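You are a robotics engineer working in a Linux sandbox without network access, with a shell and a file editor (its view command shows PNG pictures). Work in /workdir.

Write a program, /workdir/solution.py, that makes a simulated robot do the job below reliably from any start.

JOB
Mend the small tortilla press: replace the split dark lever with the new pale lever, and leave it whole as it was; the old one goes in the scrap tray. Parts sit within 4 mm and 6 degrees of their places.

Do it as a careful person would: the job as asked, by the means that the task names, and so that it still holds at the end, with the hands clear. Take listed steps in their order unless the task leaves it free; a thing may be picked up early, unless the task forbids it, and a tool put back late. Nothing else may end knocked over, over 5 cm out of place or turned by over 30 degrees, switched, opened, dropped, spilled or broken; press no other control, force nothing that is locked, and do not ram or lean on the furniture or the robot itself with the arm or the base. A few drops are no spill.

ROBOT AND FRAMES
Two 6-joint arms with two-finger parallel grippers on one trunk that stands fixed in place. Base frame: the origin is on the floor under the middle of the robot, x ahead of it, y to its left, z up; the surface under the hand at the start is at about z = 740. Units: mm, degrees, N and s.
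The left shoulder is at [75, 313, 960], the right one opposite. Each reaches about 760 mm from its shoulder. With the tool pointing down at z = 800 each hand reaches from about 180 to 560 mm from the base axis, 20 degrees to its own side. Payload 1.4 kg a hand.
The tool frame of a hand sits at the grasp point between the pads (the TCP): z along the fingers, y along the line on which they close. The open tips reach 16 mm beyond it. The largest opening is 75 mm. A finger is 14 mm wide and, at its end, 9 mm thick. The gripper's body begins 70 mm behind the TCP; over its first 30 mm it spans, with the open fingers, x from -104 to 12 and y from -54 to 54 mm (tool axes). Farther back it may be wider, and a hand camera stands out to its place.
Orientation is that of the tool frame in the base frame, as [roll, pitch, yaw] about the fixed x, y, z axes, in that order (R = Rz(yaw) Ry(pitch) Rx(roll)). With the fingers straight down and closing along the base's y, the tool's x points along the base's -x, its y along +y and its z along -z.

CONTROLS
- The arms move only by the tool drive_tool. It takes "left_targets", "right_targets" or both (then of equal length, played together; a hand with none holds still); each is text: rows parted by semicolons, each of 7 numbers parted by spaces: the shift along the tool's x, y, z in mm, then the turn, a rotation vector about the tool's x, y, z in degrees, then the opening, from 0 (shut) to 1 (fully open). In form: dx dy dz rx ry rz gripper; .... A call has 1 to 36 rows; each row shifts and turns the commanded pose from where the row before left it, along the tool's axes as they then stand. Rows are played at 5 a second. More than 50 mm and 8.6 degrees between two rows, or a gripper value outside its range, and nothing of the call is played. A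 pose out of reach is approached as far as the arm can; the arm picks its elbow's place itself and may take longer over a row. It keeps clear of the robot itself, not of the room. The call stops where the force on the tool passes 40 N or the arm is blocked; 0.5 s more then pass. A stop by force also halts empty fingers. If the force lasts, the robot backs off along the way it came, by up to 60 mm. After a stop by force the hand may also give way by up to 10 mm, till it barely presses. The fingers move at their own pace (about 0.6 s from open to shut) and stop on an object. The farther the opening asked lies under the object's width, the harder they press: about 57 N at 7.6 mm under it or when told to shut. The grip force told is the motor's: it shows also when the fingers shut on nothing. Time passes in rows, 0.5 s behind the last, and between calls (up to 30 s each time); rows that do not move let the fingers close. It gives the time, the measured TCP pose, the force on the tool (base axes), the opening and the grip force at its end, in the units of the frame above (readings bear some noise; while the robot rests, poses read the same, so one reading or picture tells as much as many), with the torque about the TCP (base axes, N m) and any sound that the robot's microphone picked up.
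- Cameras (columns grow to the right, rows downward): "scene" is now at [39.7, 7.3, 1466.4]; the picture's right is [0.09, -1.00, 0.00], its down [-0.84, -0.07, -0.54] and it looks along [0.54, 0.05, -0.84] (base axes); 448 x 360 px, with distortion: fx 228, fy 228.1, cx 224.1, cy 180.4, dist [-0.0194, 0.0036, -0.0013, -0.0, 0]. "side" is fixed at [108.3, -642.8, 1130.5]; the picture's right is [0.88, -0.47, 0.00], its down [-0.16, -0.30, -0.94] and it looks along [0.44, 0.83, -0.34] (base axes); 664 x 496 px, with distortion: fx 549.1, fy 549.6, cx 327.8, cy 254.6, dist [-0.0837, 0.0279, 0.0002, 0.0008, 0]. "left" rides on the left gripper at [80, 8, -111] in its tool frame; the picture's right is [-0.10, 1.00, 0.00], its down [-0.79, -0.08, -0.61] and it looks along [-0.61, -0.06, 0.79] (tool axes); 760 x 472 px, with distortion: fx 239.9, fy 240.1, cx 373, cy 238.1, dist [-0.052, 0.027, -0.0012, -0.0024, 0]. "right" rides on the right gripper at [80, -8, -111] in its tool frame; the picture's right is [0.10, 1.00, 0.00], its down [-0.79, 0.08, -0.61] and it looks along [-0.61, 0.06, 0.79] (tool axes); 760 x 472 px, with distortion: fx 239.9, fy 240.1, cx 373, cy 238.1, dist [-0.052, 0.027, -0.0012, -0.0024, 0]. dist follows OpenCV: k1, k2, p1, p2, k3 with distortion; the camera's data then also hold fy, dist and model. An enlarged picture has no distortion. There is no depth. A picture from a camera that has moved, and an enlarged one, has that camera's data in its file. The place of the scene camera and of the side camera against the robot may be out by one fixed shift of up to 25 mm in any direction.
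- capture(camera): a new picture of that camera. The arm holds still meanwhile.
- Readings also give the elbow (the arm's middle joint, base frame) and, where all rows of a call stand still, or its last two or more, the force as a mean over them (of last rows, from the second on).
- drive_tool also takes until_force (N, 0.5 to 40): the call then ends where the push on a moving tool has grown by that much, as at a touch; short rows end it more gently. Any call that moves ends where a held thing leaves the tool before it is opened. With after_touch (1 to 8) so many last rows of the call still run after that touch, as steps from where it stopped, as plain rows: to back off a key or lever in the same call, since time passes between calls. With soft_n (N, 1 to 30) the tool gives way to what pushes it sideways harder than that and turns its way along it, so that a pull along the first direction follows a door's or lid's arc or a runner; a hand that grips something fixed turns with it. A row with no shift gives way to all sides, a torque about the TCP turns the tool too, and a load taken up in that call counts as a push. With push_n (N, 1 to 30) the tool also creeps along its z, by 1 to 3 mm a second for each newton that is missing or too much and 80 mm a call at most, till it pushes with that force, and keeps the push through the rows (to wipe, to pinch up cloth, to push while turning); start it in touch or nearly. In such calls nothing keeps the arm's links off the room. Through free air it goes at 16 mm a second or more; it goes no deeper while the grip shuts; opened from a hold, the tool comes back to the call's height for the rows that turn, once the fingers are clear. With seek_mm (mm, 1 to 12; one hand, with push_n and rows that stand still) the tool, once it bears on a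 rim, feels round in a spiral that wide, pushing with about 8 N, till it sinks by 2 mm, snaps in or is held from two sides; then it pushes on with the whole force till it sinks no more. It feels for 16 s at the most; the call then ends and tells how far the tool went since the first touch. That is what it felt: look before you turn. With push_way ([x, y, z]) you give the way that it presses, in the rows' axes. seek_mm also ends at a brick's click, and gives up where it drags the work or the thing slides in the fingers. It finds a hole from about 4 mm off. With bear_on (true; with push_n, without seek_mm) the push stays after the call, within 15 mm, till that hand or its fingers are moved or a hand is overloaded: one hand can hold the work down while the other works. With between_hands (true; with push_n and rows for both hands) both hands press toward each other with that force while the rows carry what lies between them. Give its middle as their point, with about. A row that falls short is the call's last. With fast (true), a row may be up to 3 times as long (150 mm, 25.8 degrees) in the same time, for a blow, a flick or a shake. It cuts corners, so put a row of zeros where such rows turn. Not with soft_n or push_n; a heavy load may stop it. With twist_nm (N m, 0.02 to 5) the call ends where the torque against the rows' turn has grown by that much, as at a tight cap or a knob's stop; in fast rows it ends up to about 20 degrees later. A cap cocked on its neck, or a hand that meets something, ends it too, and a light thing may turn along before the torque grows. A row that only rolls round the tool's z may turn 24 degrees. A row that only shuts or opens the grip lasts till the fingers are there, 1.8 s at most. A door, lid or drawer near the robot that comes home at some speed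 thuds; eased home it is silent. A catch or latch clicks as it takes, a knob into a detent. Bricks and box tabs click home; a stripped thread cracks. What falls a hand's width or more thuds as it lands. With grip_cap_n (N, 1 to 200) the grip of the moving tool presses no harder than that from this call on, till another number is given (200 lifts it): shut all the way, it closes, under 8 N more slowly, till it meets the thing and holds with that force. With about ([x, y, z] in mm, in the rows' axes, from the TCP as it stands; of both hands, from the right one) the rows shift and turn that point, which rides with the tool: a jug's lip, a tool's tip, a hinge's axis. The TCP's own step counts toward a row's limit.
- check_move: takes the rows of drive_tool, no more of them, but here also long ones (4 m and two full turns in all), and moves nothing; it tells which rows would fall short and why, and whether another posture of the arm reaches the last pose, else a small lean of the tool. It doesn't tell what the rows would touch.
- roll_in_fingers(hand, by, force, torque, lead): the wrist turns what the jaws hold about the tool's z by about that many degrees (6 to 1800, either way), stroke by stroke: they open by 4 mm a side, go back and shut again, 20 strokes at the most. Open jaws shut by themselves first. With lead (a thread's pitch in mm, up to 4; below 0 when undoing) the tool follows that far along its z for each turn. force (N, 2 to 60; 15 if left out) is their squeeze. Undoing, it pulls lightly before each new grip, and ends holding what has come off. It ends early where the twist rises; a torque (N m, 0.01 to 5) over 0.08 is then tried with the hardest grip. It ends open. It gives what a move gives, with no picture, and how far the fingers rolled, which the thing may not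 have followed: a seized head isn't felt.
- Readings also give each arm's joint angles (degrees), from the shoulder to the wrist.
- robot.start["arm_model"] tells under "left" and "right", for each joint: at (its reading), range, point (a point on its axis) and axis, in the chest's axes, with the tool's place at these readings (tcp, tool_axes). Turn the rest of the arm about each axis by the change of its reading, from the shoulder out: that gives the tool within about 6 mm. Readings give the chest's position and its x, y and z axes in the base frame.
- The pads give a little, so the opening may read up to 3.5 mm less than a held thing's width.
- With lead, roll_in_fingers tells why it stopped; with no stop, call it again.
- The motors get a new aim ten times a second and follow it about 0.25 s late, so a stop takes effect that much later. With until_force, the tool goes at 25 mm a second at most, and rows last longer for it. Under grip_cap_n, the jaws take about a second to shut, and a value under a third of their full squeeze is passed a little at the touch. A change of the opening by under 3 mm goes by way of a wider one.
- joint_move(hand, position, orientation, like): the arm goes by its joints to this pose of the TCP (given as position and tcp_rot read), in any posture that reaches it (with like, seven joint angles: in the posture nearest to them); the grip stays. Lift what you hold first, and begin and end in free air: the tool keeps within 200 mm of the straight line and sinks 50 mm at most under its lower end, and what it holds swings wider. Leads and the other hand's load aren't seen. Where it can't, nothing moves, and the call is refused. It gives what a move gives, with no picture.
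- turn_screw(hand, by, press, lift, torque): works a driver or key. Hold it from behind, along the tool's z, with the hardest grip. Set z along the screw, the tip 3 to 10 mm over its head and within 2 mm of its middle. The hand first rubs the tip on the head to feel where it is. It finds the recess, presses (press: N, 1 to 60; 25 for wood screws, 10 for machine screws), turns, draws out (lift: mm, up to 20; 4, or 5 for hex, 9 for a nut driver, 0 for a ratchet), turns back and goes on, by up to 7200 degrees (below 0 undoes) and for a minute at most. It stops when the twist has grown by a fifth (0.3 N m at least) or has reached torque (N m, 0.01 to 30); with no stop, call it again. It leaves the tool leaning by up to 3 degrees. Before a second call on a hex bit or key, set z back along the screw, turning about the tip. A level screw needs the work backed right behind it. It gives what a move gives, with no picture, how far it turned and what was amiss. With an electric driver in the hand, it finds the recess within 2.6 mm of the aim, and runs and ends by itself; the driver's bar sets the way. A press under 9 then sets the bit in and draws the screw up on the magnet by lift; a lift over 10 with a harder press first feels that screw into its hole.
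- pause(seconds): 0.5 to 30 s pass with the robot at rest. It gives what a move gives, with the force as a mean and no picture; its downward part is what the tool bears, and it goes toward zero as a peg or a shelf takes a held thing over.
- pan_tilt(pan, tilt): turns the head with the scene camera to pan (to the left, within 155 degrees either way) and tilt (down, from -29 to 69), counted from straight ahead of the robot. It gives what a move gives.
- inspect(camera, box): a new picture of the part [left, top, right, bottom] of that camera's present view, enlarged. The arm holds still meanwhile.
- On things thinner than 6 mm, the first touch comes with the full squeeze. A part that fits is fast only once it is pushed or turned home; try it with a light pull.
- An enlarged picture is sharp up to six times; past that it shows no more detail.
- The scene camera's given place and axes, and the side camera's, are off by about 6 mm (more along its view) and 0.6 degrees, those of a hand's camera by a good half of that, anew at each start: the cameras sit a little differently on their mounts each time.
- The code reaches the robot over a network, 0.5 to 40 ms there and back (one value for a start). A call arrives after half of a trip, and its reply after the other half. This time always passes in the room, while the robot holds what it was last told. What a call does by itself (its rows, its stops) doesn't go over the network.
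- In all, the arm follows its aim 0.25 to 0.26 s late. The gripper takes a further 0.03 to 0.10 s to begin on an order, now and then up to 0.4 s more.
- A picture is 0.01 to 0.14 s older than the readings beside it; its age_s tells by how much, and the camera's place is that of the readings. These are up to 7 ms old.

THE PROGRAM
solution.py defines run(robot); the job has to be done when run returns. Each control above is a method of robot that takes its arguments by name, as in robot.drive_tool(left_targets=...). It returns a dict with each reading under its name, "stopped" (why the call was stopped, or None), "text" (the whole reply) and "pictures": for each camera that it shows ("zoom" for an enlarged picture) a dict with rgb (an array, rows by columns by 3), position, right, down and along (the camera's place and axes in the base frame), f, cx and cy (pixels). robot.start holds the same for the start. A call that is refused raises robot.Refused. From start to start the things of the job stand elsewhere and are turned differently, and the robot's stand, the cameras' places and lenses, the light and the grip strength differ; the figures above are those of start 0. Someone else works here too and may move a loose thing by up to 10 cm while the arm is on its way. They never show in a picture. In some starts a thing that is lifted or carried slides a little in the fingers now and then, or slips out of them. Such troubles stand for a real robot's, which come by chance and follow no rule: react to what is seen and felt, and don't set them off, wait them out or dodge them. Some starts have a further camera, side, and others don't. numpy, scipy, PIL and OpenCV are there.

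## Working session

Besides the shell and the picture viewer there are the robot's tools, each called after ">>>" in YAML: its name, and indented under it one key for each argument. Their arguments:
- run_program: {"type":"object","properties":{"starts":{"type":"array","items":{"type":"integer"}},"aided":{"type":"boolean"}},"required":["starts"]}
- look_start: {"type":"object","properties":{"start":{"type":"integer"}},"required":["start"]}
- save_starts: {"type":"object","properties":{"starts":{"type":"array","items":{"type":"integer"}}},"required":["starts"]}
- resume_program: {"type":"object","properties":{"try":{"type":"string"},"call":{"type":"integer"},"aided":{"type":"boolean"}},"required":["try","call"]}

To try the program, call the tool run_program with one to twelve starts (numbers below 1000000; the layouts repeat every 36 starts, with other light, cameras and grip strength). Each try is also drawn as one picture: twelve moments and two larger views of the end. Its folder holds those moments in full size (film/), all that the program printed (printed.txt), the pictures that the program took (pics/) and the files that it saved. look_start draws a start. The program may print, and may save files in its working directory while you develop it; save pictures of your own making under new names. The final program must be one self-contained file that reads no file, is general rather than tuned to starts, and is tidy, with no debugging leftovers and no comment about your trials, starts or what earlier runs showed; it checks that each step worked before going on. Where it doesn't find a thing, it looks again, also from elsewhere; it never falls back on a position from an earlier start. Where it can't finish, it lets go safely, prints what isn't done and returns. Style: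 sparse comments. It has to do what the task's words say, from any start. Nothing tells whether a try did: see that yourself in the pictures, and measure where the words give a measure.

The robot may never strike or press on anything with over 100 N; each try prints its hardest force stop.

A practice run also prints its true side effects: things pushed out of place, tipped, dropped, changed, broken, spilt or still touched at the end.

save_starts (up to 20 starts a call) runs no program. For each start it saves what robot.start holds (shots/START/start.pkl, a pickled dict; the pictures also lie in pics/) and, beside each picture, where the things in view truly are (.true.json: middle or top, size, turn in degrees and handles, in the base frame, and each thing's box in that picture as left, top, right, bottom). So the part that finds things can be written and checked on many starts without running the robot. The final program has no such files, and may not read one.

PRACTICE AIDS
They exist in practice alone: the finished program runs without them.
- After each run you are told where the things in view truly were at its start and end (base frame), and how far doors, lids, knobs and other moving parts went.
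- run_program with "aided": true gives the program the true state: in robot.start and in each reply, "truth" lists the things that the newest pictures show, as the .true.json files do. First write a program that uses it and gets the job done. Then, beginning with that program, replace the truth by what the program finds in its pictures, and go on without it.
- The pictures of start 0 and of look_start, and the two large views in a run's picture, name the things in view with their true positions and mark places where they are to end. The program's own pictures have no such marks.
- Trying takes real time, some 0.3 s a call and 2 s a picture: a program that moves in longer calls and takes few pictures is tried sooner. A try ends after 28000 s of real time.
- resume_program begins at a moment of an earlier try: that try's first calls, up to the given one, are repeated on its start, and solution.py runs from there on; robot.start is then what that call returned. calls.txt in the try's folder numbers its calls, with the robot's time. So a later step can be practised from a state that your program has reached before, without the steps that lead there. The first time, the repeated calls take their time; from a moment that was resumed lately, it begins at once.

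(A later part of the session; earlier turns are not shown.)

```bash
cd /workdir/dev; cat geo.py kin.py shapes.py arm.py
```

```text
from contextlib import suppress

import cv2
import numpy as np
from scipy.spatial.transform import Rotation

X, Y, Z = np.eye(3)
ORIGIN = np.zeros(3)


# ---------------------------------------------------------------- frames

def frame(p=ORIGIN, R=np.eye(3)):
    T = np.zeros(np.broadcast_shapes(np.shape(p)[:-1], R.shape[:-2]) + (4, 4))
    T[..., :3, :3], T[..., :3, 3], T[..., 3, 3] = R, p, 1
    return T


def turn(vector):
    v = np.asarray(vector, float)
    return Rotation.from_rotvec(v.reshape(-1, 3), degrees=True).as_matrix().reshape(v.shape + (3,))


def about(axis, angle, p=ORIGIN):
    return frame(p, turn(np.multiply.outer(angle, axis)))


def turn_of(R):
    return Rotation.from_matrix(R[:3, :3]).as_rotvec(degrees=True)


def inv(T):
    return frame(-T[:3, :3].T @ T[:3, 3], T[:3, :3].T)


def apply(T, points):
    return np.asarray(points, float) @ T[:3, :3].T + T[:3, 3]


def spread(poses, points):
    return np.asarray(points, float) @ poses[..., :3, :3].swapaxes(-1, -2) + poses[..., None, :3, 3]


def unit(v):
    return v / (np.linalg.norm(v, axis=-1, keepdims=True) + 1e-12)


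def norm(v):
    return float(np.linalg.norm(v))


def heading(v):
    return float(np.degrees(np.arctan2(v[1], v[0])))


def wrap(angle):
    return (angle + 180) % 360 - 180
from geo import *


# ---------------------------------------------------------------- arm geometry

BASE = {"left": np.array([60.0, 300.0, 960.0]), "right": np.array([60.0, -300.0, 960.0])}
WRIST = np.array([-44.0, 0.0, -166.3])
UPPER, FORE, FORE_BEND, LINK5, SHOULDER_OUT = 264.0, 252.24, 13.76, 74.0, 20.0
LOW = np.array([-145.0, -88.0, 16.0, -88.0, -88.0, -118.0])
HIGH = np.array([145.0, 118.0, 175.0, 88.0, 88.0, 118.0])


def wrist_angles(swing, T):
    """Dip of the wrist link, wrist yaw and roll, in radians."""
    c, s = np.cos(swing)[..., None], np.sin(swing)[..., None]
    ahead, aside = c * T[..., 0, :3] + s * T[..., 1, :3], c * T[..., 1, :3] - s * T[..., 0, :3]
    return (np.arctan2(-T[..., 2, 2], ahead[..., 2]), np.arcsin(np.clip(aside[..., 2], -1, 1)),
            np.arctan2(aside[..., 0], aside[..., 1]))


def joints(hand, T):
    """Swing, shoulder, elbow, wrist pitch, wrist yaw and roll for tool poses; NaN out of reach."""
    w = T[..., :3, :3] @ WRIST + T[..., :3, 3] - BASE[hand]
    swing = np.arctan2(w[..., 1], w[..., 0])
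    dip, yaw, roll = wrist_angles(swing, T)
    out, up = np.hypot(w[..., 0], w[..., 1]) - SHOULDER_OUT - LINK5 * np.cos(dip), w[..., 2] + LINK5 * np.sin(dip)
    cos_bend = (out * out + up * up - UPPER ** 2 - FORE ** 2) / (2 * UPPER * FORE)
    bend = np.arccos(np.where(np.abs(cos_bend) < 1.005, np.clip(cos_bend, -1, 1), np.nan))
    shoulder = np.arctan2(out, up) - np.arctan2(FORE * np.sin(bend), UPPER + FORE * cos_bend)
    elbow = bend + np.radians(FORE_BEND)
    return wrap(np.degrees(np.stack([swing, shoulder, elbow, dip + np.pi / 2 - shoulder - elbow, yaw, roll], -1)))


def tool_at(hand, q):
    swing, shoulder, elbow, pitch, yaw, roll = np.moveaxis(q, -1, 0)
    return (about(Z, swing, BASE[hand]) @ about(Y, shoulder, X * SHOULDER_OUT)
            @ about(Y, elbow - 90 - FORE_BEND, Z * UPPER) @ about(Y, pitch + FORE_BEND, X * FORE)
            @ about(Z, yaw, X * LINK5) @ about(Y, 90) @ about(Z, roll) @ frame(-WRIST))


def grip(at, toward, pitch=0.0):
    """Tool pose with the fingers down and their webs toward a heading, then leaned to point that way."""
    return frame(at, turn(Z * toward) @ turn(-Y * pitch) @ np.diag([-1.0, 1.0, -1.0]))
from geo import *


# ---------------------------------------------------------------- shapes
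# An edge sample is a row: point, tangent, the normals of its two faces, rounding radius.

def spaced(a, b, step):
    n = max(3, int((b - a) / step))
    return a + (b - a) * (np.arange(n) + 0.5) / n


class Box:
    def __init__(self, x, y, z, rounding=3.4):
        self.lo, self.hi = np.array([x, y, z], float).T
        self.rounding = rounding

    def edges(self, step):
        lo, hi, axes, rows = self.lo + self.rounding, self.hi - self.rounding, np.eye(3), []
        for a, b, c in ((0, 1, 2), (1, 2, 0), (2, 0, 1)):
            for sb, at_b in ((-1, lo[b]), (1, hi[b])):
                for sc, at_c in ((-1, lo[c]), (1, hi[c])):
                    rows += [[*(s * axes[a] + at_b * axes[b] + at_c * axes[c]), *axes[a], *sb * axes[b],
                              *sc * axes[c], self.rounding] for s in spaced(lo[a], hi[a], step)]
        return rows

    def hides(self, eye, points):
        d, inset = points - eye + 1e-7, 0.3 * self.rounding
        t0, t1 = (self.lo + inset - eye) / d, (self.hi - inset - eye) / d
        near, far = np.minimum(t0, t1).max(1), np.maximum(t0, t1).min(1)
        return (near < far) & (near < 1) & (far > 0)

    def distance(self, points):
        return np.linalg.norm(points - np.clip(points, self.lo, self.hi), axis=-1)


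class Rod:
    def __init__(self, axis, span, radius, rounding):
        self.axis, self.span, self.radius, self.rounding = axis, span, radius, rounding
        self.lo, self.hi = np.insert(np.outer([1.0, 1.0], [-radius, radius]), axis, span, 0).T

    def edges(self, step):
        t, u, w = np.roll(np.eye(3), -self.axis, axis=0)
        a, b = self.span[0] + self.rounding, self.span[1] - self.rounding
        rows = [[*s * t, *t, *n1, *n2, self.radius]
                for s in spaced(a, b, step) for n1, n2 in ((u, w), (w, -u), (-u, -w), (-w, u))]
        for angle in spaced(0, 2 * np.pi, 0.6 * step / self.radius):
            radial = np.cos(angle) * u + np.sin(angle) * w
            rows += [[*(s * t + radial * (self.radius - self.rounding)), *np.cross(t, radial), *radial, *side * t,
                      self.rounding] for s, side in ((a, -1), (b, 1))]
        return rows

    def hides(self, eye, points):
        d, across = points - eye + 1e-7, [i for i in range(3) if i != self.axis]
        a, b = (d[:, across] ** 2).sum(1), d[:, across] @ eye[across]
        root = np.sqrt(np.maximum(b * b - a * (eye[across] @ eye[across] - (self.radius - 0.3) ** 2), 0))
        t0, t1 = ((s - eye[self.axis]) / d[:, self.axis] for s in (self.span[0] + 0.5, self.span[1] - 0.5))
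        near, far = np.maximum((-b - root) / a, np.minimum(t0, t1)), np.minimum((root - b) / a, np.maximum(t0, t1))
        return (near < far) & (near < 1) & (far > 0)

    def distance(self, points):
        along, off = points[..., self.axis], np.linalg.norm(np.delete(points, self.axis, -1), axis=-1)
        return np.hypot(along - np.clip(along, *self.span), np.maximum(off - self.radius, 0))


class Body:
    def __init__(self, shapes, step, visible=None, inset=3):
        self.shapes, self.visible = shapes, visible or shapes
        parts = [np.array(s.edges(step)) for s in self.visible]
        self.edges = np.vstack(parts)
        self.owner = np.concatenate([np.full(len(p), i) for i, p in enumerate(parts)])
        lo, hi = self.edges[:, :3].min(0) - 3, self.edges[:, :3].max(0) + 3
        self.middle, self.corners = (lo + hi) / 2, np.stack(np.meshgrid(*zip(lo, hi)), -1).reshape(-1, 3)
        lengthwise = np.abs(self.edges[:, 3]) > 0.9
        some = np.vstack([rows[np.linspace(0, len(rows) - 1, 30).astype(int)]
                          for rows in (self.edges, self.edges[~lengthwise])])
        self.inside = some[:, :3] - (some[:, 6:9] + some[:, 9:12]) * inset
        self.around = np.array([[[x, y, self.middle[2]] for x in np.linspace(lo[0], hi[0], 8)] for y in (lo[1] - 20, hi[1] + 20)]
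                               + [[[x, y, self.middle[2]] for y in np.linspace(lo[1] + 4, hi[1] - 4, 8)] for x in (lo[0] - 10, hi[0] + 10)])

    def hides(self, eye, points):
        return np.any([s.hides(eye, points) for s in self.shapes], axis=0)

    def distance(self, points):
        return np.min([s.distance(points) for s in self.shapes], axis=0)

    def gap(self, poses, balls):
        return (self.distance(spread(poses, balls[:, :3])) - balls[:, 3]).min(-1)

    def outline(self, eye):
        """Points, tangents and outward normals of the contours seen from eye."""
        p, t, n1, n2, r = np.split(self.edges, [3, 6, 9, 12], axis=1)
        keep = ((p - eye) * n1).sum(1) * ((p - eye) * n2).sum(1) < 0
        p, t, out, r, owner = p[keep], t[keep], (n1 + n2)[keep], r[keep], self.owner[keep]
        n = unit(np.cross(t, p - eye))
        n *= np.sign((n * out).sum(1, keepdims=True))
        p = p + r * n
        seen = ~np.any([s.hides(eye, p + 0.5 * n) & (owner != i) for i, s in enumerate(self.visible)], axis=0)
        return p[seen], t[seen], n[seen]


# Press, lever and pin share one frame when assembled: the origin is the pivot,
# x runs to the lever's handle, y is the way the pin goes in, z is up.
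PIVOT_HEIGHT = 98.0
LID_HANDLE = Box((98.5, 125.5), (-114.5, -80), (-50.6, -35.8))
PRESS = Body([Box((-22, 262), (-82, -50), (-98, -84)), Box((-22, 262), (50, 82), (-98, -84)),
              Box((27, 197), (-85, 85), (-84, -58.5)), Box((27, 197), (-85, 85), (-56.5, -32)),
              Box((94, 130), (-74, 74), (-33, -14)), LID_HANDLE, Box((-20, 20), (-65, 65), (-84, -58)),
              Box((-17, 17), (-33, -15), (-60, 17.7)), Box((-17, 17), (15, 33), (-60, 17.7))], 4)
LEVER = Body([Box((-16, 205), (-14, 14), (-14, 14), 3.1), Rod(0, (196, 287), 11.8, 5.5)], 4)
LEVER_ENDS = np.array([[-16, 0, 14], [287, 0, 0]])
LEVER_SPINE = np.outer(np.linspace(-4, 275, 15), X)
LEVER_BALLS = np.c_[LEVER_SPINE, np.full(len(LEVER_SPINE), 15)]
BALANCE = 121.0
PIN = Body([Rod(1, (-57.5, -33.5), 12, 3.2), Rod(1, (-36, 40), 4.5, 2.5)], 2)
TRAY = Body([Box((-180, 180), (-52.5, 52.5), (0, 4), 1.2)]
            + [Box((-180, 180), (side - 1.5, side + 1.5), (0, 35), 1.2) for side in (-51, 51)]
            + [Box((side - 1.5, side + 1.5), (-52.5, 52.5), (0, 35), 1.2) for side in (-178.5, 178.5)], 6,
            [Box((-180, 180), (-52.5, 52.5), (31, 35), 1.5)], (7, 7, 0))  # its outer walls mirror the table
TABLE = 740.0
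BODIES = {"press": PRESS, "old": LEVER, "new": LEVER, "pin": PIN, "tray": TRAY,
          "leaflet": Body([Box((-5, 150), (-210, 210), (-30, 297))], 100),
          "table": Body([Box((0, 1000), (-800, 800), (0, TABLE))], 300),
          "robot": Body([Box((-200, 166), (-600, 600), (0, 854)), Box((-200, 104), (200, 400), (0, 980)),
                         Box((-200, 104), (-400, -200), (0, 980))], 300)}
ROBOT_EDGE = np.array([162.0, 0.0, 856.0])
from kin import *
from vision import *


# ---------------------------------------------------------------- arms

OPEN, AJAR, SNUG = 75.0, 54.0, 38.0
JOINT_LEVER = np.array([7.0, 7.5, 5.0, 4.2, 3.0, 1.2])  # mm at the fingers for one degree
JOINT_PACE = np.array([1.3, 1.3, 1.0, 1.0, 1.0, 0.7])
JOINT_PLAY = np.array([0.18, 0.06, 0.06, 0.03, 0.11, 0.07])
JOINT_SETS = np.unpackbits(np.arange(1, 64, dtype=np.uint8)[:, None], axis=1)[:, 2:]


class Trouble(Exception):
    pass


def gripper_balls(width):
    """Balls (x, y, z, radius) that fill the gripper."""
    finger = np.array([[0, 4, 11, 6], [0, 4, -2, 6], [-19, 4, -6, 6], [0, 5, -17, 8], [-39, 7, -27, 11],
                       [-6, 9, -44, 14], [-61, 9, -51, 18]]) + [0, width / 2, 0, 0]
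    half = np.vstack([finger, [[x, 36, -88, 23] for x in (-86, -46, -6)]])
    both = np.stack([half, half * [1, -1, 1, 1]], 1).reshape(-1, 4)
    return np.vstack([both, [[45, 0, -108, 16], [84, 0, -117, 24], [-44, 0, -145, 42]]])


class Arm:
    """Poses are true ones, in the room. The wrist's bias and a shift carry the readings over to them."""

    def __init__(self, robot, hand):
        self.robot, self.hand, self.q = robot, hand, np.zeros(6)
        self.note(robot.start)
        self.aim, self.opening = self.read, OPEN
        self.bias, self.shift, self.origin = np.zeros(6), np.zeros(3), np.zeros(3)
        self.lens = robot.start["pictures"][hand]
        self.mount = inv(self.read) @ camera_pose(self.lens)
        self.drag = np.ones((2, 6))
        self.other = self.table_colour = self.load = self.hold = None

    def note(self, reply):
        self.read = frame(reply[self.hand + "_position"],
                          Rotation.from_euler("xyz", reply[self.hand + "_tcp_rot"], degrees=True).as_matrix())
        motors = joints(self.hand, self.read)
        self.q = np.clip(self.q, motors - JOINT_PLAY, motors + JOINT_PLAY)
        self.width = reply[self.hand + "_gripper_width"]

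    def pose_at(self, q):
        return frame(self.shift) @ tool_at(self.hand, q + self.bias)

    @property
    def pose(self):
        return self.pose_at(self.q)

    def learn_pose(self, T):
        dip, yaw, roll = np.degrees(wrist_angles(np.radians(self.q[0]), T))
        self.bias[3:] = wrap([dip + 90 - self.q[1] - self.q[2], yaw, roll] - self.q[3:])
        self.shift = self.shift + T[:3, 3] - self.pose[:3, 3]

    def joints_for(self, T):
        return joints(self.hand, frame(-self.shift) @ T) - self.bias

    def leeway(self, T):
        """Degrees left to the nearest joint limit, or to an elbow too straight to steer; negative out of reach."""
        q = self.joints_for(T)
        return np.nan_to_num(np.minimum(q - LOW - [0, 0, 14, 0, 0, 0], HIGH - q).min(-1), nan=-99.0)

    def trunk_gap(self, T):
        """How far the hand is from where the robot holds it back to protect itself."""
        return BODIES["robot"].gap(tool_at(self.hand, np.nan_to_num(self.joints_for(T))), gripper_balls(AJAR)) - 5

    def friction(self, q, way):
        """How far each joint's aim must lead for it to move that way."""
        reach = norm(apply(tool_at(self.hand, q), WRIST)[:2] - BASE[self.hand][:2])
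        usual = np.array([[0.55, 0.0035 * reach, 0.95, 1.15, 1.05, 0.8],
                          [0.55, max(0.8, 0.0072 * reach - 0.7), 1.3, 1.35, 1.05, 0.8]]) * self.drag
        return way * np.where(way > 0, usual[0], usual[1])

    def send(self, aims, hold=0, **options):
        rows = []
        for q in aims:
            T = tool_at(self.hand, np.clip(q, LOW, HIGH))
            whole = inv(self.aim) @ T
            for left in range(int(max(norm(whole[:3, 3]) / 45, norm(turn_of(whole)) / 8)) + 1, 0, -1):
                step = inv(self.aim) @ T
                rows.append(np.round(np.r_[step[:3, 3], turn_of(step)] / left, 3))
                self.aim = self.aim @ frame(rows[-1][:3], turn(rows[-1][3:]))
        rows += [np.zeros(6)] * hold
        for i in range(0, len(rows), 36):
            text = ";".join(" ".join(f"{v:.3f}" for v in (*row, self.opening / OPEN)) for row in rows[i:i + 36])
            reply = self.robot.drive_tool(**{self.hand + "_targets": text}, **options)
            self.note(reply)
            if reply["stopped"] or any("out of reach" in key for key in reply):
                self.anchor(reply)
                self.other.anchor(reply)
                raise Trouble(f"the {self.hand} arm fell short: {reply['stopped'] or 'out of reach'}")

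    def anchor(self, reply):
        """Commands the pose that was read, as a stop leaves both arms' rows counting from an unknown one."""
        self.note(reply)
        self.aim = self.read
        position, orientation, like = (reply[f"{self.hand}_{key}"] for key in ("position", "tcp_rot", "joint angles"))
        self.note(self.robot.joint_move(hand=self.hand, position=position, orientation=orientation, like=like))

    def lead(self, aims, way, turned, hold=1):
        """Plays joint aims, and learns the friction of the joints that moved on from where they last turned."""
        self.q = turned
        self.send(aims, hold)
        lag, usual = aims[-1] - self.q, self.friction(self.q, way)
        for j in np.flatnonzero(way * (self.q - turned) > 0.12):
            gain, side = np.clip(lag[j] / usual[j], 0.55, 1.45) ** 0.4, int(way[j] < 0)
            self.drag[side, j] = np.clip(self.drag[side, j] * gain, 0.4, 1.9)

    def follow(self, path, hold=1):
        """Runs through joint positions with each aim leading by its joint's friction."""
        if np.isnan(path).any():
            raise Trouble(f"a move is out of the {self.hand} hand's reach")
        anchor, turned, way, aims = self.q, self.q, np.zeros(6), []
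        for i, q in enumerate(path):
            ahead = path[min(i + 2, len(path) - 1)] - anchor
            moving = np.abs(ahead) * JOINT_LEVER > 0.35
            turned = np.where(moving & (ahead * way < 0), anchor, turned)
            way = np.where(moving, np.sign(ahead), way)
            anchor = np.where(moving, q, anchor)
            aims.append(q + self.friction(q, way))
        self.lead(aims, way, turned, hold)

    def glide(self, *poses, step=12.0):
        """Straight lines from pose to pose."""
        path = []
        for a, b in zip((self.pose,) + poses, poses):
            shift, spin = b[:3, 3] - a[:3, 3], turn_of(inv(a) @ b)
            n = int(max(norm(shift), 4 * norm(spin)) / step) + 1
            s = np.arange(1, n + 1)[:, None] / n
            path.extend(self.joints_for(frame(a[:3, 3] + shift * s, a[:3, :3] @ turn(spin * s))))
        self.follow(np.array(path))

    def swing(self, corners, step=4.0):
        """Straight lines in the joints from corner to corner, through free air."""
        path = []
        for a, b in zip([self.q, *corners], corners):
            n = int(np.ceil(np.abs((b - a) * JOINT_PACE).max() / step))
            path.extend(np.linspace(a, b, n + 1)[1:])
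        self.follow(np.array(path + [corners[-1]]), hold=2)

    def offset(self, T, q):
        D = inv(T) @ self.pose_at(q)
        return np.r_[D[:3, 3], 1.2 * turn_of(D)]

    def miss(self, T):
        return norm(self.offset(T, self.q))

    def correction(self, T):
        """The joint steps that best make up the way to T, sparing joints whose jerk would outweigh their help."""
        off = self.offset(T, self.q)
        J = np.column_stack([self.offset(T, q) - off for q in self.q + 0.1 * np.eye(6)]) / 0.1 * JOINT_SETS[:, None]
        steps = -np.linalg.solve(J.swapaxes(1, 2) @ J + 0.4 * np.eye(6), (off @ J)[..., None])
        left = ((J @ steps)[..., 0] + off) ** 2 + 0.12 ** 2 * (J ** 2).sum(2)
        return steps[left.sum(1).argmin(), :, 0]

    def settle(self, T, within=0.8, tries=12):
        """Creeps up on a pose close by: a joint that sticks is led a little farther each time."""
        for attempt in range(tries):
            if self.miss(T) < within * 1.12 ** attempt:
                break
            step, last = self.correction(T), joints(self.hand, self.aim)
            way = np.sign(step)
            usual = np.abs(self.friction(self.q, way))
            aim = self.q + step + way * np.clip(way * (last - self.q) + 0.05, 0.85 * usual, usual + 0.9)
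            aim = np.where(way, aim, joints(self.hand, self.read))
            self.lead([(last + aim) / 2, aim], way, self.q)
        self.relax()

    def relax(self):
        self.send([joints(self.hand, self.read)])

    def fingers(self, opening, **options):
        self.opening = opening
        self.send([], hold=3, **options)

    def balls(self):
        balls = gripper_balls(self.opening if self.load is None else self.width)
        if self.load is None:
            return balls
        return np.vstack([balls, np.c_[apply(self.hold, LEVER_SPINE), LEVER_BALLS[:, 3] + 1]])

    def look(self, points=None, margin=12.0):
        """A picture from the hand, enlarged onto the points if some are given."""
        camera = self.pose @ self.mount
        if points is None:
            picture = self.robot.capture(camera=self.hand)["pictures"][self.hand]
        else:
            box = Lens(self.lens, camera).box(points, margin)
            picture = self.robot.inspect(camera=self.hand, box=box)["pictures"]["zoom"]
        if self.table_colour is None:
            self.table_colour = table_colour(picture)
        view = View(picture, camera, self.table_colour)
        view.hide_gripper(self.pose, self.width)
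        view.hide_behind(ROBOT_EDGE + self.origin)
        return view

    def learn_mount(self):
        box = Lens(self.lens, self.mount).box(np.vstack([FINGER_OUTLINE + Y * s * self.width / 2 for s in (-1, 1)]), 18)
        picture = self.robot.inspect(camera=self.hand, box=box)["pictures"]["zoom"]
        error, share = mount_error(View(picture, self.mount, ORIGIN), self.width)
        if share < 0.5:
            raise Trouble(f"the {self.hand} camera doesn't show its fingers")
        self.mount = frame(error) @ self.mount
```

```bash
cd /workdir/dev; cat vision.py dbg.py; for f in t48.py t50.py lg.py vw.py rv.py t37.py; do echo "## $f"; cat $f; done
```

```text
from shapes import *


# ---------------------------------------------------------------- pictures

FINGER_OUTLINE = np.array([[-29.7, 0, -18], [-18.5, 0, 0], [-10.3, 0, 10], [-4.4, 0, 16], [8.2, 0, 16],
                           [5, 3.8, 15], [6, 4.9, 4], [7, 6, -8], [7, 10.3, -20], [7, 14.8, -30]])
FINGER_HULL = np.vstack([FINGER_OUTLINE, [[-60, 0, -50], [8, 22, -45], [8, 23, -68], [8, 0, -68]]])
PALM_HULL = np.array([[x, y, z] for x, z in ((-30, -50), (8, -70), (5, -110), (-15, -170)) for y in (-50, 50)])

# Colours as log(red / green), log(green / blue) and log(green), each less the table's.
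COLOURS = {"table": (0, -0.04, -0.25), "new": (-0.07, -0.41, 0.1), "old": (-0.02, -0.52, -0.65),
           "press": (0.15, -0.35, -0.6), "tray": (-0.23, -0.74, -0.4), "pin": (0.8, -0.58, -0.85),
           "leaflet": (-0.2, -0.7, 0.45)}
COLOUR_SPREAD = np.array([0.07, 0.1, 0.35], np.float32)


def camera_pose(picture):
    u, _, v = np.linalg.svd(np.column_stack([picture["right"], picture["down"], picture["along"]]))
    return frame(picture["position"], u @ v)


def colour_of(rgb, dark=3):
    red, green, blue = cv2.split(np.log(cv2.GaussianBlur(rgb.astype(np.float32), (0, 0), 0.8) + dark))
    return np.dstack([red - green, green - blue, green])


def table_colour(picture):
    colour = colour_of(picture["rgb"])
    yellow = colour[..., 1] - np.abs(colour[..., 0] - 0.28)
    return np.median(colour[yellow >= 0.75 * np.percentile(yellow, 98)], axis=0)


class Lens:
    def __init__(self, picture, pose):
        self.pose, self.dist = pose, picture.get("dist")
        self.focus = np.array([picture["f"], picture.get("fy", picture["f"])])
        self.centre = np.array([picture["cx"], picture["cy"]])
        self.size = np.array(picture["rgb"].shape[1::-1])

    def project(self, points):
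        local = apply(inv(self.pose), points)
        q = np.clip(local[..., :2] / np.maximum(local[..., 2:], 1), -4, 4)
        if self.dist is not None:
            k1, k2, p1, p2, _ = self.dist
            x, y = q[..., 0], q[..., 1]
            r2 = np.minimum(x * x + y * y, 4)
            k = 1 + k1 * r2 + k2 * r2 * r2
            q = np.stack([x * k + 2 * p1 * x * y + p2 * (r2 + 2 * x * x),
                          y * k + 2 * p2 * x * y + p1 * (r2 + 2 * y * y)], -1)
        return q * self.focus + self.centre

    def scale(self, point):
        return self.focus[0] / max(apply(inv(self.pose), point)[2], 30)

    def box(self, points, margin):
        """The part of the picture to enlarge so that it shows the points."""
        pixels = np.clip(self.project(points), 0, self.size)
        pad = margin * self.scale(np.mean(points, 0))
        lo, hi = pixels.min(0) - pad, pixels.max(0) + pad
        half = self.size / 2 * np.clip(((hi - lo) / self.size).max(), 1 / 6, 0.95)
        middle = np.clip((lo + hi) / 2, half, self.size - half)
        return [int(round(v)) for v in (*(middle - half), *(middle + half))]


class View(Lens):
    def __init__(self, picture, pose, table):
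        super().__init__(picture, pose)
        self.rgb = picture["rgb"]
        self.tones = colour_of(self.rgb, 12) * np.float32([1, 0.7, 0.35])
        colour = colour_of(self.rgb) - table
        odds = {name: (1 + (((colour - np.float32(c)) / COLOUR_SPREAD) ** 2).sum(2) / 6) ** -5
                for name, c in COLOURS.items()}
        total = sum(odds.values()) + 1e-4
        self.odds = {name: np.float32(o / total) for name, o in odds.items()}
        self.hidden = np.zeros(self.rgb.shape[:2], np.uint8)

    def sample(self, image, pixels):
        at = pixels.reshape(len(pixels), -1, 2).astype(np.float32)
        got = [cv2.remap(image, at[i:i + 30000], None, cv2.INTER_LINEAR, borderMode=cv2.BORDER_REPLICATE)
               for i in range(0, len(at), 30000)]
        return np.concatenate(got).reshape(pixels.shape[:-1] + image.shape[2:])

    def shows(self, pixels):
        return ((pixels > 3) & (pixels < self.size - 4)).all(-1) & (self.sample(self.hidden, pixels) == 0)

    def odds_at(self, name, points):
        pixels = self.project(points)
        return self.sample(self.odds[name], pixels) * self.shows(pixels)

    def hide(self, points, margin=1):
        corners = cv2.convexHull(self.project(points).astype(np.int32))
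        cv2.fillConvexPoly(self.hidden, corners, 255)
        cv2.polylines(self.hidden, [corners], True, 255, margin)

    def confine(self, name, points):
        """Discounts a colour outside the points' hull."""
        corners = cv2.convexHull(self.project(points).astype(np.int32))
        self.odds[name] *= cv2.fillConvexPoly(np.full_like(self.odds[name], 0.2), corners, 1)

    def hide_behind(self, edge):
        """Hides a grey ledge that runs along y, and what lies behind it."""
        rays = (np.dstack(np.meshgrid(*map(np.arange, self.size))) - self.centre) / self.focus
        grey = cv2.dilate(np.uint8(self.odds["tray"] > 0.5), np.ones((11, 11))) > 0
        for margin, looks_so in ((-1, True), (6, grey)):
            ahead, _, up = edge + margin - self.pose[:3, 3]
            normal = np.array([-up, 0, ahead]) @ self.pose[:3, :3]
            self.hidden[(rays @ normal[:2] < -normal[2]) & looks_so & (ahead > 0)] = 255

    def hide_gripper(self, tool, width):
        for hull in [(FINGER_HULL + Y * width / 2) * [1, side, 1] for side in (-1, 1)] + [PALM_HULL]:
            self.hide(apply(tool, hull), int(self.focus[0] * 0.025) + 1)

    def across(self, points, tangents, outward=None):
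        pixels = self.project(points)
        normals = unit(self.project(points + 0.3 * tangents) - pixels)[:, ::-1] * [1, -1]
        if outward is not None:
            normals *= np.sign(((self.project(points + 0.3 * outward) - pixels) * normals).sum(1, keepdims=True))
        return pixels, normals

    def edge_near(self, pixels, normals, reach, name=None):
        """Offset along each normal to the clearest edge close by, and that edge's contrast."""
        k = np.arange(-reach - 1, reach + 2)
        line = pixels[:, None] + k[None, :, None] * normals[:, None]
        side = (normals[:, ::-1] * [1, -1])[:, None]
        profile = sum(self.sample(self.tones, line + s * side) for s in (-1.5, 0, 1.5)) / 3
        slope, k = np.linalg.norm(profile[:, 2:] - profile[:, :-2], axis=2), k[1:-1]
        peak = (slope[:, 1:-1] >= slope[:, 2:]) & (slope[:, 1:-1] >= slope[:, :-2])
        merit = slope[:, 1:-1] * peak * np.exp(-0.8 * (k[1:-1] / reach) ** 2)
        if name:
            inner, outer = (self.sample(self.odds[name], line[:, 2:-2] + s * normals[:, None]) for s in (-3, 3))
            merit *= (0.15 + inner) * (1.3 - outer)
        rows, best = np.arange(len(pixels)), merit.argmax(1) + 1
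        before, top, after = (slope[rows, best + i] for i in (-1, 0, 1))
        fine = np.clip(0.5 * (before - after) / (before - 2 * top + after - 1e-9), -1, 1)
        return k[best] + fine, top * (merit.max(1) > 0)

    def contour(self, name, T, others):
        eye = self.pose[:3, 3]
        p, t, n = BODIES[name].outline(apply(inv(T), eye))
        p, t, n = apply(T, p), t @ T[:3, :3].T, n @ T[:3, :3].T
        keep = self.shows(self.project(p)) if len(p) else np.zeros(0, bool)
        for other, at in others.items():
            if other != name:
                keep &= ~BODIES[other].hides(apply(inv(at), eye), apply(inv(at), p + 0.5 * n))
        return p[keep], t[keep], n[keep]


def nudge(T, centre, x):
    return T @ frame(centre + x[..., :3], turn(x[..., 3:])) @ frame(-centre)


def solve_step(J, offsets, contrast, reach, prior, so_far):
    step = np.zeros(J.shape[1])
    for _ in range(5):
        weight = np.clip(contrast / 0.08, 0, 1) / (1 + ((offsets - J @ step) / (0.3 * reach)) ** 2) ** 2
        step = np.linalg.solve(J.T @ (J * weight[:, None]) + np.diag(prior + 0.02 * reach),
                               J.T @ (weight * offsets) - prior * so_far)
    return step


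def fair_weights(view, T, points, tangents):
    """Lets a long body's cross edges count nearly as much as its sides, as far as they are large in the picture."""
    size = np.minimum(np.linalg.norm(view.project(points + tangents) - view.project(points), axis=1), 1.5)
    size /= np.percentile(size, 90) + 1e-9
    lengthwise = np.abs(tangents @ T[:3, 0]) > 0.9
    weights = size * np.where(lengthwise, 0.6 / max(size @ lengthwise, 8), 0.4 / max(size @ ~lengthwise, 12))
    return weights / weights.sum()


def refine(view, name, T, doubt, others, reaches=(6, 4, 2.5, 1.5, 1, 1), centre=None):
    """Fits a thing's contours to the picture's edges. doubt: mm and degrees along its own axes.

    Gives the pose and the share of its contour that lies on edges."""
    centre = BODIES[name].middle if centre is None else centre
    x, share = np.zeros(6), 0.0
    for reach in reaches:
        now = nudge(T, centre, x)
        p, t, n = view.contour(name, now, others)
        if len(p) < 12:
            return T, 0.0
        scale = view.scale(p.mean(0))
        reach = int(np.clip(round(reach * scale), 3, 40))
        pixels, normals = view.across(p, t, n)
        offsets, contrast = view.edge_near(pixels, normals, reach, name)
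        moved = view.project(spread(nudge(T, centre, x + 0.01 * np.eye(6)), apply(inv(now), p)))
        J = ((moved - pixels) * normals).sum(2).T / 0.01
        step = solve_step(J, offsets, contrast, reach, (12 + scale ** 2) / np.maximum(doubt, 1e-3) ** 2, x)
        x += step
        on_edge = np.clip(contrast / 0.05, 0, 1) * np.exp(-((offsets - J @ step) / (1 + 0.3 * scale)) ** 2)
        share = on_edge @ fair_weights(view, now, p, t)
    return nudge(T, centre, x), float(share)


def best_apart(score, points, apart, count):
    found = []
    for _ in range(count):
        found.append(score.argmax())
        score = np.where(np.linalg.norm(points - points[found[-1]], axis=2).mean(1) < apart, -9, score)
    return found


def stray(name, T, poses):
    """A small cost for lying away from T, which decides where the picture doesn't."""
    corners = BODIES[name].corners
    way = np.linalg.norm(spread(poses, corners) - apply(T, corners), axis=2).mean(1)
    return np.minimum(way / 120, 0.04) + way / 700


def sweep(view, name, T, poses, others, count):
    """The few among poses near T whose contours best follow the picture's edges and colours."""
    p, t, n = view.contour(name, T, others)
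    if len(p) < 12:
        return [T]
    p, t, n = (a[::1 + len(p) // 160] for a in (p, t, n))
    _, normals = view.across(p, t, n)
    blur = max(1.0, 1.2 * view.scale(p.mean(0)))
    soft = cv2.GaussianBlur(np.dstack([view.tones, view.odds[name]]), (0, 0), blur)
    moved = spread(poses, apply(inv(T), p))
    pixels = view.project(moved)
    step = view.sample(soft, pixels - 1.5 * blur * normals) - view.sample(soft, pixels + 1.5 * blur * normals)
    fit = np.minimum(np.linalg.norm(step[..., :3], axis=2) / 0.15, 1) + 1.5 * step[..., 3]
    score = np.where(view.shows(pixels), fit, 0.6) @ fair_weights(view, T, p, t) - 2 * stray(name, T, poses)
    return poses[best_apart(score, moved, 6, count)]


def grid(*spans):
    """All offsets with x, y, z, roll, pitch, yaw each within (limit, step), or 0."""
    axes = [np.arange(-(s[0] // s[1]), s[0] // s[1] + 1) * s[1] if s else [0.0] for s in spans]
    return np.stack(np.meshgrid(*axes), -1).reshape(-1, 6).astype(float)


def colour_match(view, name, poses, least=0.4):
    """How well the thing, at each pose, covers its colour and stands out. At least that share must be in view."""
    body, means = BODIES[name], []
    for points in (body.inside, *body.around):
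        pixels = view.project(spread(poses, points))
        seen = view.shows(pixels)
        if means and body is LEVER and len(poses) < 9:
            seen &= ~np.array([body.hides(apply(inv(T), view.pose[:3, 3]), points) for T in poses])
        means.append((view.sample(view.odds[name], pixels) * seen).sum(1) / np.maximum(seen.sum(1), least * len(points)))
    return means[0] - 0.4 * np.mean(means[1:], 0) - 0.3 * np.max(means[1:], 0)


def locate(view, name, T, offsets, doubt, others, count=2, centre=None):
    centre = BODIES[name].middle if centre is None else centre
    starts = sweep(view, name, T, nudge(T, centre, offsets), others, count)
    poses, shares = map(np.array, zip(*(refine(view, name, start, doubt, others, centre=centre) for start in [T, *starts])))
    trust = 0.2 if name == "press" else 1  # the press fills a close view, so its colour tells little
    best = np.argmax(shares + trust * colour_match(view, name, poses) - stray(name, T, poses))
    return poses[best], shares[best]


def search(view, name, spots, rest, count):
    """Likely poses of a thing whose middle is on one of the spots."""
    body = BODIES[name]
    likely = view.odds_at(name, spots[:, None] + np.array([ORIGIN, X, -X, Y, -Y]) * np.ptp(body.corners[:, 1]) / 4).mean(1)
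    spots = spots[np.argsort(-likely)[:int(np.clip((likely > 0.33).sum(), 1, 900))]]
    poses = (about(Z, np.arange(0, 360, 6.0), spots[:, None]) @ frame(-body.middle)).reshape(-1, 4, 4)
    parts = [rest(name, part) for part in np.array_split(poses, 10)]
    poses, score = np.concatenate(parts), np.concatenate([colour_match(view, name, part, 0.7) for part in parts])
    return poses[best_apart(score, spread(poses, body.corners), 25, count)]


def hole_on_top(view, T):
    """Whether the pale lever lies on its side, with its hole showing as a dark spot in the upper face."""
    cross = np.array([X, Y, -X, -Y])
    spots = grid((16, 1), (5, 1), 0, 0, 0, 0)[:, None, :3] + Z * 14 + np.vstack([2 * cross, 9 * cross])
    pixels = view.project(apply(T, spots))
    light = view.sample(view.tones, pixels)[..., 2]
    return bool(((light[:, 4:].min(1) - light[:, :4].mean(1)) * view.shows(pixels).all(1)).max() > 0.13)


def mount_error(view, width):
    """How far a hand camera sits from its nominal mount, from the outline of the fingers it sees."""
    corners = [(FINGER_OUTLINE + Y * width / 2) * [1, side, 1] for side in (-1, 1)]
    p = np.vstack([c[:-1] + u * np.diff(c, axis=0) for c in corners for u in (0.15, 0.4, 0.6, 0.85)])
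    t = np.vstack([unit(np.diff(c, axis=0)) for c in corners for _ in range(4)])
    scale, fits = view.scale(ORIGIN), []
    for x in grid((8, 4), (6, 3), (5, 5), 0, 0, 0)[:, :3]:
        for reach in (4, 3, 2, 1.2, 0.8, 0.8):
            reach = max(3, round(reach * scale))
            pixels, normals = view.across(p - x, t)
            offsets, contrast = view.edge_near(pixels, normals, reach)
            J = ((view.project(p - x - 0.01 * np.eye(3)[:, None]) - pixels) * normals).sum(2).T / 0.01
            x = x + solve_step(J, offsets, contrast, reach, np.full(3, 0.02), x)
        fits.append((x, np.mean(np.clip(contrast / 0.05, 0, 1) * np.exp(-(offsets / (0.6 + 0.2 * scale)) ** 2))))
    return max(fits, key=lambda fit: fit[1])
from job import *
import pickle, sys
np.set_printoptions(precision=1, suppress=True, linewidth=200)
COL={'table':(0,200,230),'new':(200,255,255),'old':(40,40,40),'press':(30,70,140),'tray':(150,150,150),'pin':(0,0,255),'leaflet':(255,200,200)}
def six(T): return np.r_[T[:3,3],turn_of(T)]
def flat(x,y,z,a): return about(Z,a,(x,y,z))
def s6(T): return ' '.join('%.1f'%v for v in six(T))
class D: moves=[]; n=0; view=None; im=None; log=[]; depth=0; time=0; calls=0; job=None; truth={}
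def log(*a):
    D.log.append('%5.0f %3d '%(D.time,D.calls)+'  '*D.depth+' '.join(str(x) for x in a))
def flush():
    if D.view is not None: cv2.imwrite('d%03d.jpg'%D.n,D.im,[1,88])
    pickle.dump(D.moves,open('moves.pkl','wb'))
    open('log.txt','w').write('\n'.join(D.log)+'\n')
_locate=locate
def locate(view,name,T,offsets,doubt,others,count=2,centre=None):
    R,q=_locate(view,name,T,offsets,doubt,others,count,centre)
    if view is not D.view:
        flush();D.view=view;D.n+=1;D.im=view.rgb[:,:,::-1].copy()
        D.im[view.hidden>0]=D.im[view.hidden>0]*0.8+np.array([40,0,0])
        cv2.putText(D.im,str(D.n),(4,22),0,0.8,(0,0,255),2)
        pickle.dump(dict(png=cv2.imencode('.png',view.rgb)[1],f=view.focus[0],fy=view.focus[1],cx=view.centre[0],cy=view.centre[1],dist=view.dist,pose=view.pose,hidden=np.packbits(view.hidden>0),name=name,T=T,truth=dict(D.truth),others=dict(others),at=dict(D.job.room.at),tc=[a.table_colour for a in D.job.arms]+[D.job.room.table_colour]),open('d%03d.pkl'%D.n,'wb'))
    m=colour_match(view,name,R[None])[0]
    if count>1 or q+m>1.3 and view.pose[2,3]<1300:
        p=view.contour(name,R,others)[0]
        for u in view.project(p): cv2.circle(D.im,tuple(np.round(u*8).astype(int)),7,{'press':(0,255,0),'pin':(255,255,0),'tray':(0,255,255)}.get(name,(255,0,255)),-1,cv2.LINE_AA,3)
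        log('#%d'%D.n,name,'q%.2f c%.2f'%(q,m),'d',s6(inv(T)@R))
    return R,q
def traced(cls,name,post=None):
    f=getattr(cls,name)
    def g(self,*a,**k):
        if not post: log(name,*[x.hand if isinstance(x,Arm) else x for x in a if isinstance(x,(Arm,str,list))])
        D.depth+=1
        try: r=f(self,*a,**k)
        except Exception as e:
            if not getattr(e,'told',0): log('!!',name,repr(e));print('t%d'%D.time,name,end=' ');e.told=1
            raise
        finally: D.depth-=1
        if post: post(self,r,*a)
        return r
    setattr(cls,name,g)
for n in 'pull_closer survey calibrate check_pivot drag grasp_knob slide_pin let_go draw_pin drive_pin grasp lift lay hand_over set_down scrap seat align move_lever release recover'.split():
    if hasattr(Job,n): traced(Job,n)
def true_fork():
    t=D.truth
    if 'small tortilla press' not in t: return ''
    P=flat(*t['small tortilla press']['centre'][:2],838,t['small tortilla press']['yaw'])@frame((-120,0,0));o='TRUE'
    if 'red-knobbed pivot pin' in t: o+=' pin %s'%(apply(inv(P),t['red-knobbed pivot pin']['centre'])+[0,8.5,0])[1:]
    if 'new pale lever' in t and t['new pale lever']['centre'][2]>800: o+=' new %.1f'%(apply(inv(P),t['new pale lever']['centre'])[0]-135.5)
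    return o
def _fork(j,r,arm,*a):
    m=j.room;log('fork out %.1f'%j.pin_out(),*[n+' %.1f'%m.on_press(n)[0,3] for n in ('old','new') if m.in_slot(n)],true_fork())
traced(Job,'see_pin',_fork)
traced(Job,'see_load',lambda j,r,arm,v:log('hold',inv(arm.hold)[:3,3],'pitch %.1f'%np.degrees(np.arccos(-arm.hold[2,2])),'w',arm.width,'on press',s6(inv(j.room.at['press'])@arm.pose@arm.hold)))
traced(Job,'bring',lambda j,r,*a:log('bring'))
traced(Arm,'settle',lambda a,r,T,*x:log('settle %.1f'%a.miss(T),(inv(T)@a.pose)[:3,3],'F',D.reply[a.hand+'_ft_force']))
traced(Arm,'fingers',lambda a,r,o:log('fingers',o,a.width,D.reply[a.hand+'_gripper_force']))
traced(Arm,'learn_mount',lambda a,r:log('mount',a.mount[:3,3]))
traced(Arm,'learn_pose',lambda a,r,T:log('bias',a.bias[3:],a.shift) if a not in D.job.calibrated else 0)
def _hunt(m,r,view,name,*a):
    log('hunt',name,apply(r,BODIES[name].middle),'%.1f'%heading(r[:,0]),[(t['centre'],t['yaw']) for k,t in D.truth.items() if k=={'press':'small tortilla press','old':'split dark lever','new':'new pale lever','tray':'scrap tray'}[name]])
    for u in view.project(view.contour(name,r,{})[0]): cv2.circle(D.im,tuple(np.round(u*8).astype(int)),6,(255,0,0),-1,cv2.LINE_AA,3)
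traced(Room,'hunt',_hunt);traced(Job,'glance')
_plan=plan_move
def plan_move(room,arms,name):
    r=_plan(room,arms,name);g=r[1]
    log('plan',r[0].hand,'x',g[0,3],'tw',180*(g[0,0]>0),'p',round(np.degrees(np.arccos(-g[2,2]))),'from',room.at[name][:3,3],round(heading(room.at[name][:,0])),'to',r[2][:3,3],round(heading(r[2][:,0])),r[3])
    return r
_send=Arm.send
def send(self,aims,hold=0,**o):
    q0=self.q.copy();a0=joints(self.hand,self.aim)
    try: _send(self,aims,hold,**o)
    finally: D.moves.append(dict(hand=self.hand,q0=q0,a0=a0,aims=np.array(aims),hold=hold,q1=self.q.copy(),goal=getattr(self,'goal',None),load=self.load,t=D.time,w=self.width,drag=self.drag.copy()));self.goal=None
Arm.send=send
_follow=Arm.follow
def follow(self,path,*a,**o): self.goal=np.array(path[-1]);_follow(self,path,*a,**o)
Arm.follow=follow
class Spy:
    def __init__(s,robot): s.r=robot
    def __getattr__(s,k):
        v=getattr(s.r,k)
        if not callable(v) or k=='Refused': return v
        def g(**a):
            r=v(**a);D.calls+=1;D.time=r.get('time',D.time)
            if 'left_position' in r: D.reply=r
            for t in r.get('truth',()): D.truth[t['name']]=t
            if r.get('stopped'): log('STOPPED',r['stopped'],r['text'][:300].replace('\n',' / '))
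            for key in r:
                if 'sound' in key or 'heard' in key or 'micro' in key: log('SOUND',key,r[key])
            return r
        return g
_init=Job.__init__
def _i(self,robot):
    for h in ('left','right'):
        if h not in robot.start['pictures']: robot.start['pictures'][h]=robot.capture(camera=h)['pictures'][h]
    D.job=self;_init(self,robot)
    if robot.start['time']>5:
        for a in self.arms: a.anchor(robot.start)
_hole=hole_on_top
def hole_on_top(view,T):
    cross = np.array([X, Y, -X, -Y])
    spots = grid((16, 1), (5, 1), 0, 0, 0, 0)[:, None, :3] + Z * 14 + np.vstack([2 * cross, 9 * cross])
    pixels = view.project(apply(T, spots))
    light = view.sample(view.tones, pixels)[..., 2]
    r=_hole(view,T);log('hole %.3f'%((light[:, 4:].min(1) - light[:, :4].mean(1)) * view.shows(pixels).all(1)).max(),r)
    if view.pose[2,3]>1300: cv2.imwrite('hole%d.jpg'%D.time,view.rgb[:,:,::-1])
    return r
Job.__init__=_i
_run=run
def run(robot):
    try: _run(Spy(robot))
    except Exception as e:
        import traceback;t=traceback.extract_tb(e.__traceback__);print('FAILED',repr(e),[f.name+':%d'%f.lineno for f in t if f.name not in('g','run')][-4:])
    finally: flush()
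## t48.py
from rv import *
import glob,re,sys
from t32 import Fake
from truth import start
run,st,n=map(int,sys.argv[1:4])
j=Job(Fake(start(st%36)));m=j.room
v,_=load(run,1,st);m.find_table(v)
v,d=load(run,n,st);m.at=dict(d['at'])
b=[np.array(re.findall(r'-?\d+\.\d*',l.split('bias')[1]),float) for l in open(f'/workdir/runs/{run:03d}_start{st}/log.txt') if ' bias ' in l]
for a,x in zip((j.right,j.left),b):
    a.bias[3:]=x[:3];a.shift=x[3:]
for name in ('old','new','old','new'):
    try: a,g,pl,fin=plan_move(m,j.arms,name)
    except Trouble as e: print(e);continue
    print(name,a.hand,g[0,3],180*(g[0,0]>0),round(np.degrees(np.arccos(-g[2,2]))),s6(m.at[name]),'->',s6(pl),fin,'gape',gape(m,m.at[name]@g),'gap',m.clearance(m.at[name]@g,gripper_balls(SNUG),(name,'table')))
    m.at[name]=pl
## t50.py
from rv import *
import glob,re
for n in (13,17,18,19,37,38,39,40,41,42,43,44,45,49):
    v,d=load(47,n,215);t=d['truth'];p=t['small tortilla press'];k=t['red-knobbed pivot pin']
    P=about(Z,p['yaw'],(*p['centre'][:2],838))@frame((-120,0,0))
    print(n,apply(inv(P),k['centre'])+[0,8.5,0],{a:b for a,b in k.items() if a not in('name','box')} if n in(40,49) else '')
v,d=load(47,24,214)
others={k:T for k,T in d['at'].items() if k in WORDS}
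for off in (grid((30, 2), 0, (4, 4), 0, (12, 3), 0),grid((30, 2), 0, (8, 4), 0, (30, 3), 0),grid((30, 2), (4,2), (8, 4), 0, (12, 3), (4,2))):
    H,q=locate(v,'new',d['T'],off,[15, 1, 3, 1, 8, 1],others,centre=np.array([62,0,8.]));print(q,s6(inv(d['T'])@H),colour_match(v,'new',H[None]))
print(d['truth']['new pale lever'],apply(d['T'],LEVER.middle),heading(d['T'][:,0]))
cv2.imwrite('/tmp/m.png',draw(v,[('new',d['T'],(0,0,255)),('new',H,(0,255,0))],2,(200,0,560,380)))
## lg.py
import sys,glob,re
d=glob.glob(f'/workdir/runs/{int(sys.argv[1]):03d}_start{sys.argv[2]}')[0]
for l in open(d+'/log.txt'):
    w=l.split()
    if w and w[0].isdigit() and float(sys.argv[3])<=int(w[0])<=float(sys.argv[4]) and (len(sys.argv)<6 or re.search(sys.argv[5],l)):
        print(re.sub(r' +',' ',l.rstrip().split('TRUE')[0]).replace('-0.0','0').replace(' 0.0',' 0')[:150])
## vw.py
import sys,glob,cv2
from mont import mont
ims=[]
for a in sys.argv[3:]:
    r,s,n=a.split(':')
    for k in n.split(','): ims.append(cv2.imread(glob.glob(f'/workdir/runs/{int(r):03d}_start{s}')[0]+f'/d{int(k):03d}.jpg'))
mont(ims,int(sys.argv[1]),'/tmp/m.png',float(sys.argv[2]))
## rv.py
from job import *
import pickle
from mont import mont
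from t5 import poses
np.set_printoptions(precision=1, suppress=True, linewidth=200)
def load(run,n,start='*'):
    import glob
    d=pickle.load(open(glob.glob(f'/workdir/runs/{run:03d}_start{start}')[0]+f'/d{n:03d}.pkl','rb'))
    p=dict(rgb=cv2.imdecode(d['png'],1),f=d['f'],fy=d['fy'],cx=d['cx'],cy=d['cy'],dist=d['dist'])
    tc=d['tc'][2] if d['pose'][2,3]>1300 else table_colour(p)
    v=View(p,d['pose'],tc);v.hidden=np.unpackbits(d['hidden'])[:v.hidden.size].reshape(v.hidden.shape)*np.uint8(255)
    return v,d
def draw(v,items,k=1,box=None):
    im=cv2.resize(v.rgb[:,:,::-1],None,fx=k,fy=k,interpolation=cv2.INTER_CUBIC)
    for name,T,c,*o in items:
        for u in v.project(v.contour(name,T,o[0] if o else {})[0]): cv2.circle(im,tuple(np.round(((u+.5)*k-.5)*8).astype(int)),8,c,-1,cv2.LINE_AA,3)
    return im if box is None else im[box[1]*k:box[3]*k,box[0]*k:box[2]*k]
def s6(T): return np.r_[T[:3,3],turn_of(T)]
## t37.py
from job import *
import pickle,sys,glob
np.set_printoptions(precision=2, suppress=True, linewidth=200)
M=pickle.load(open(glob.glob(f'/workdir/runs/{int(sys.argv[1]):03d}_start{sys.argv[2]}')[0]+'/moves.pkl','rb'))
for m in M:
    if float(sys.argv[3])<=m['t']<=float(sys.argv[4]):
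        print(round(m['t']),m['hand'][0],len(m['aims']),'w%.0f'%m['w'],tool_at(m['hand'],m['q1'])[:3,3].round(1),'q',m['q1'].round(1),'lag',(m['aims'][-1]-m['q1']) if len(m['aims']) else '')
```

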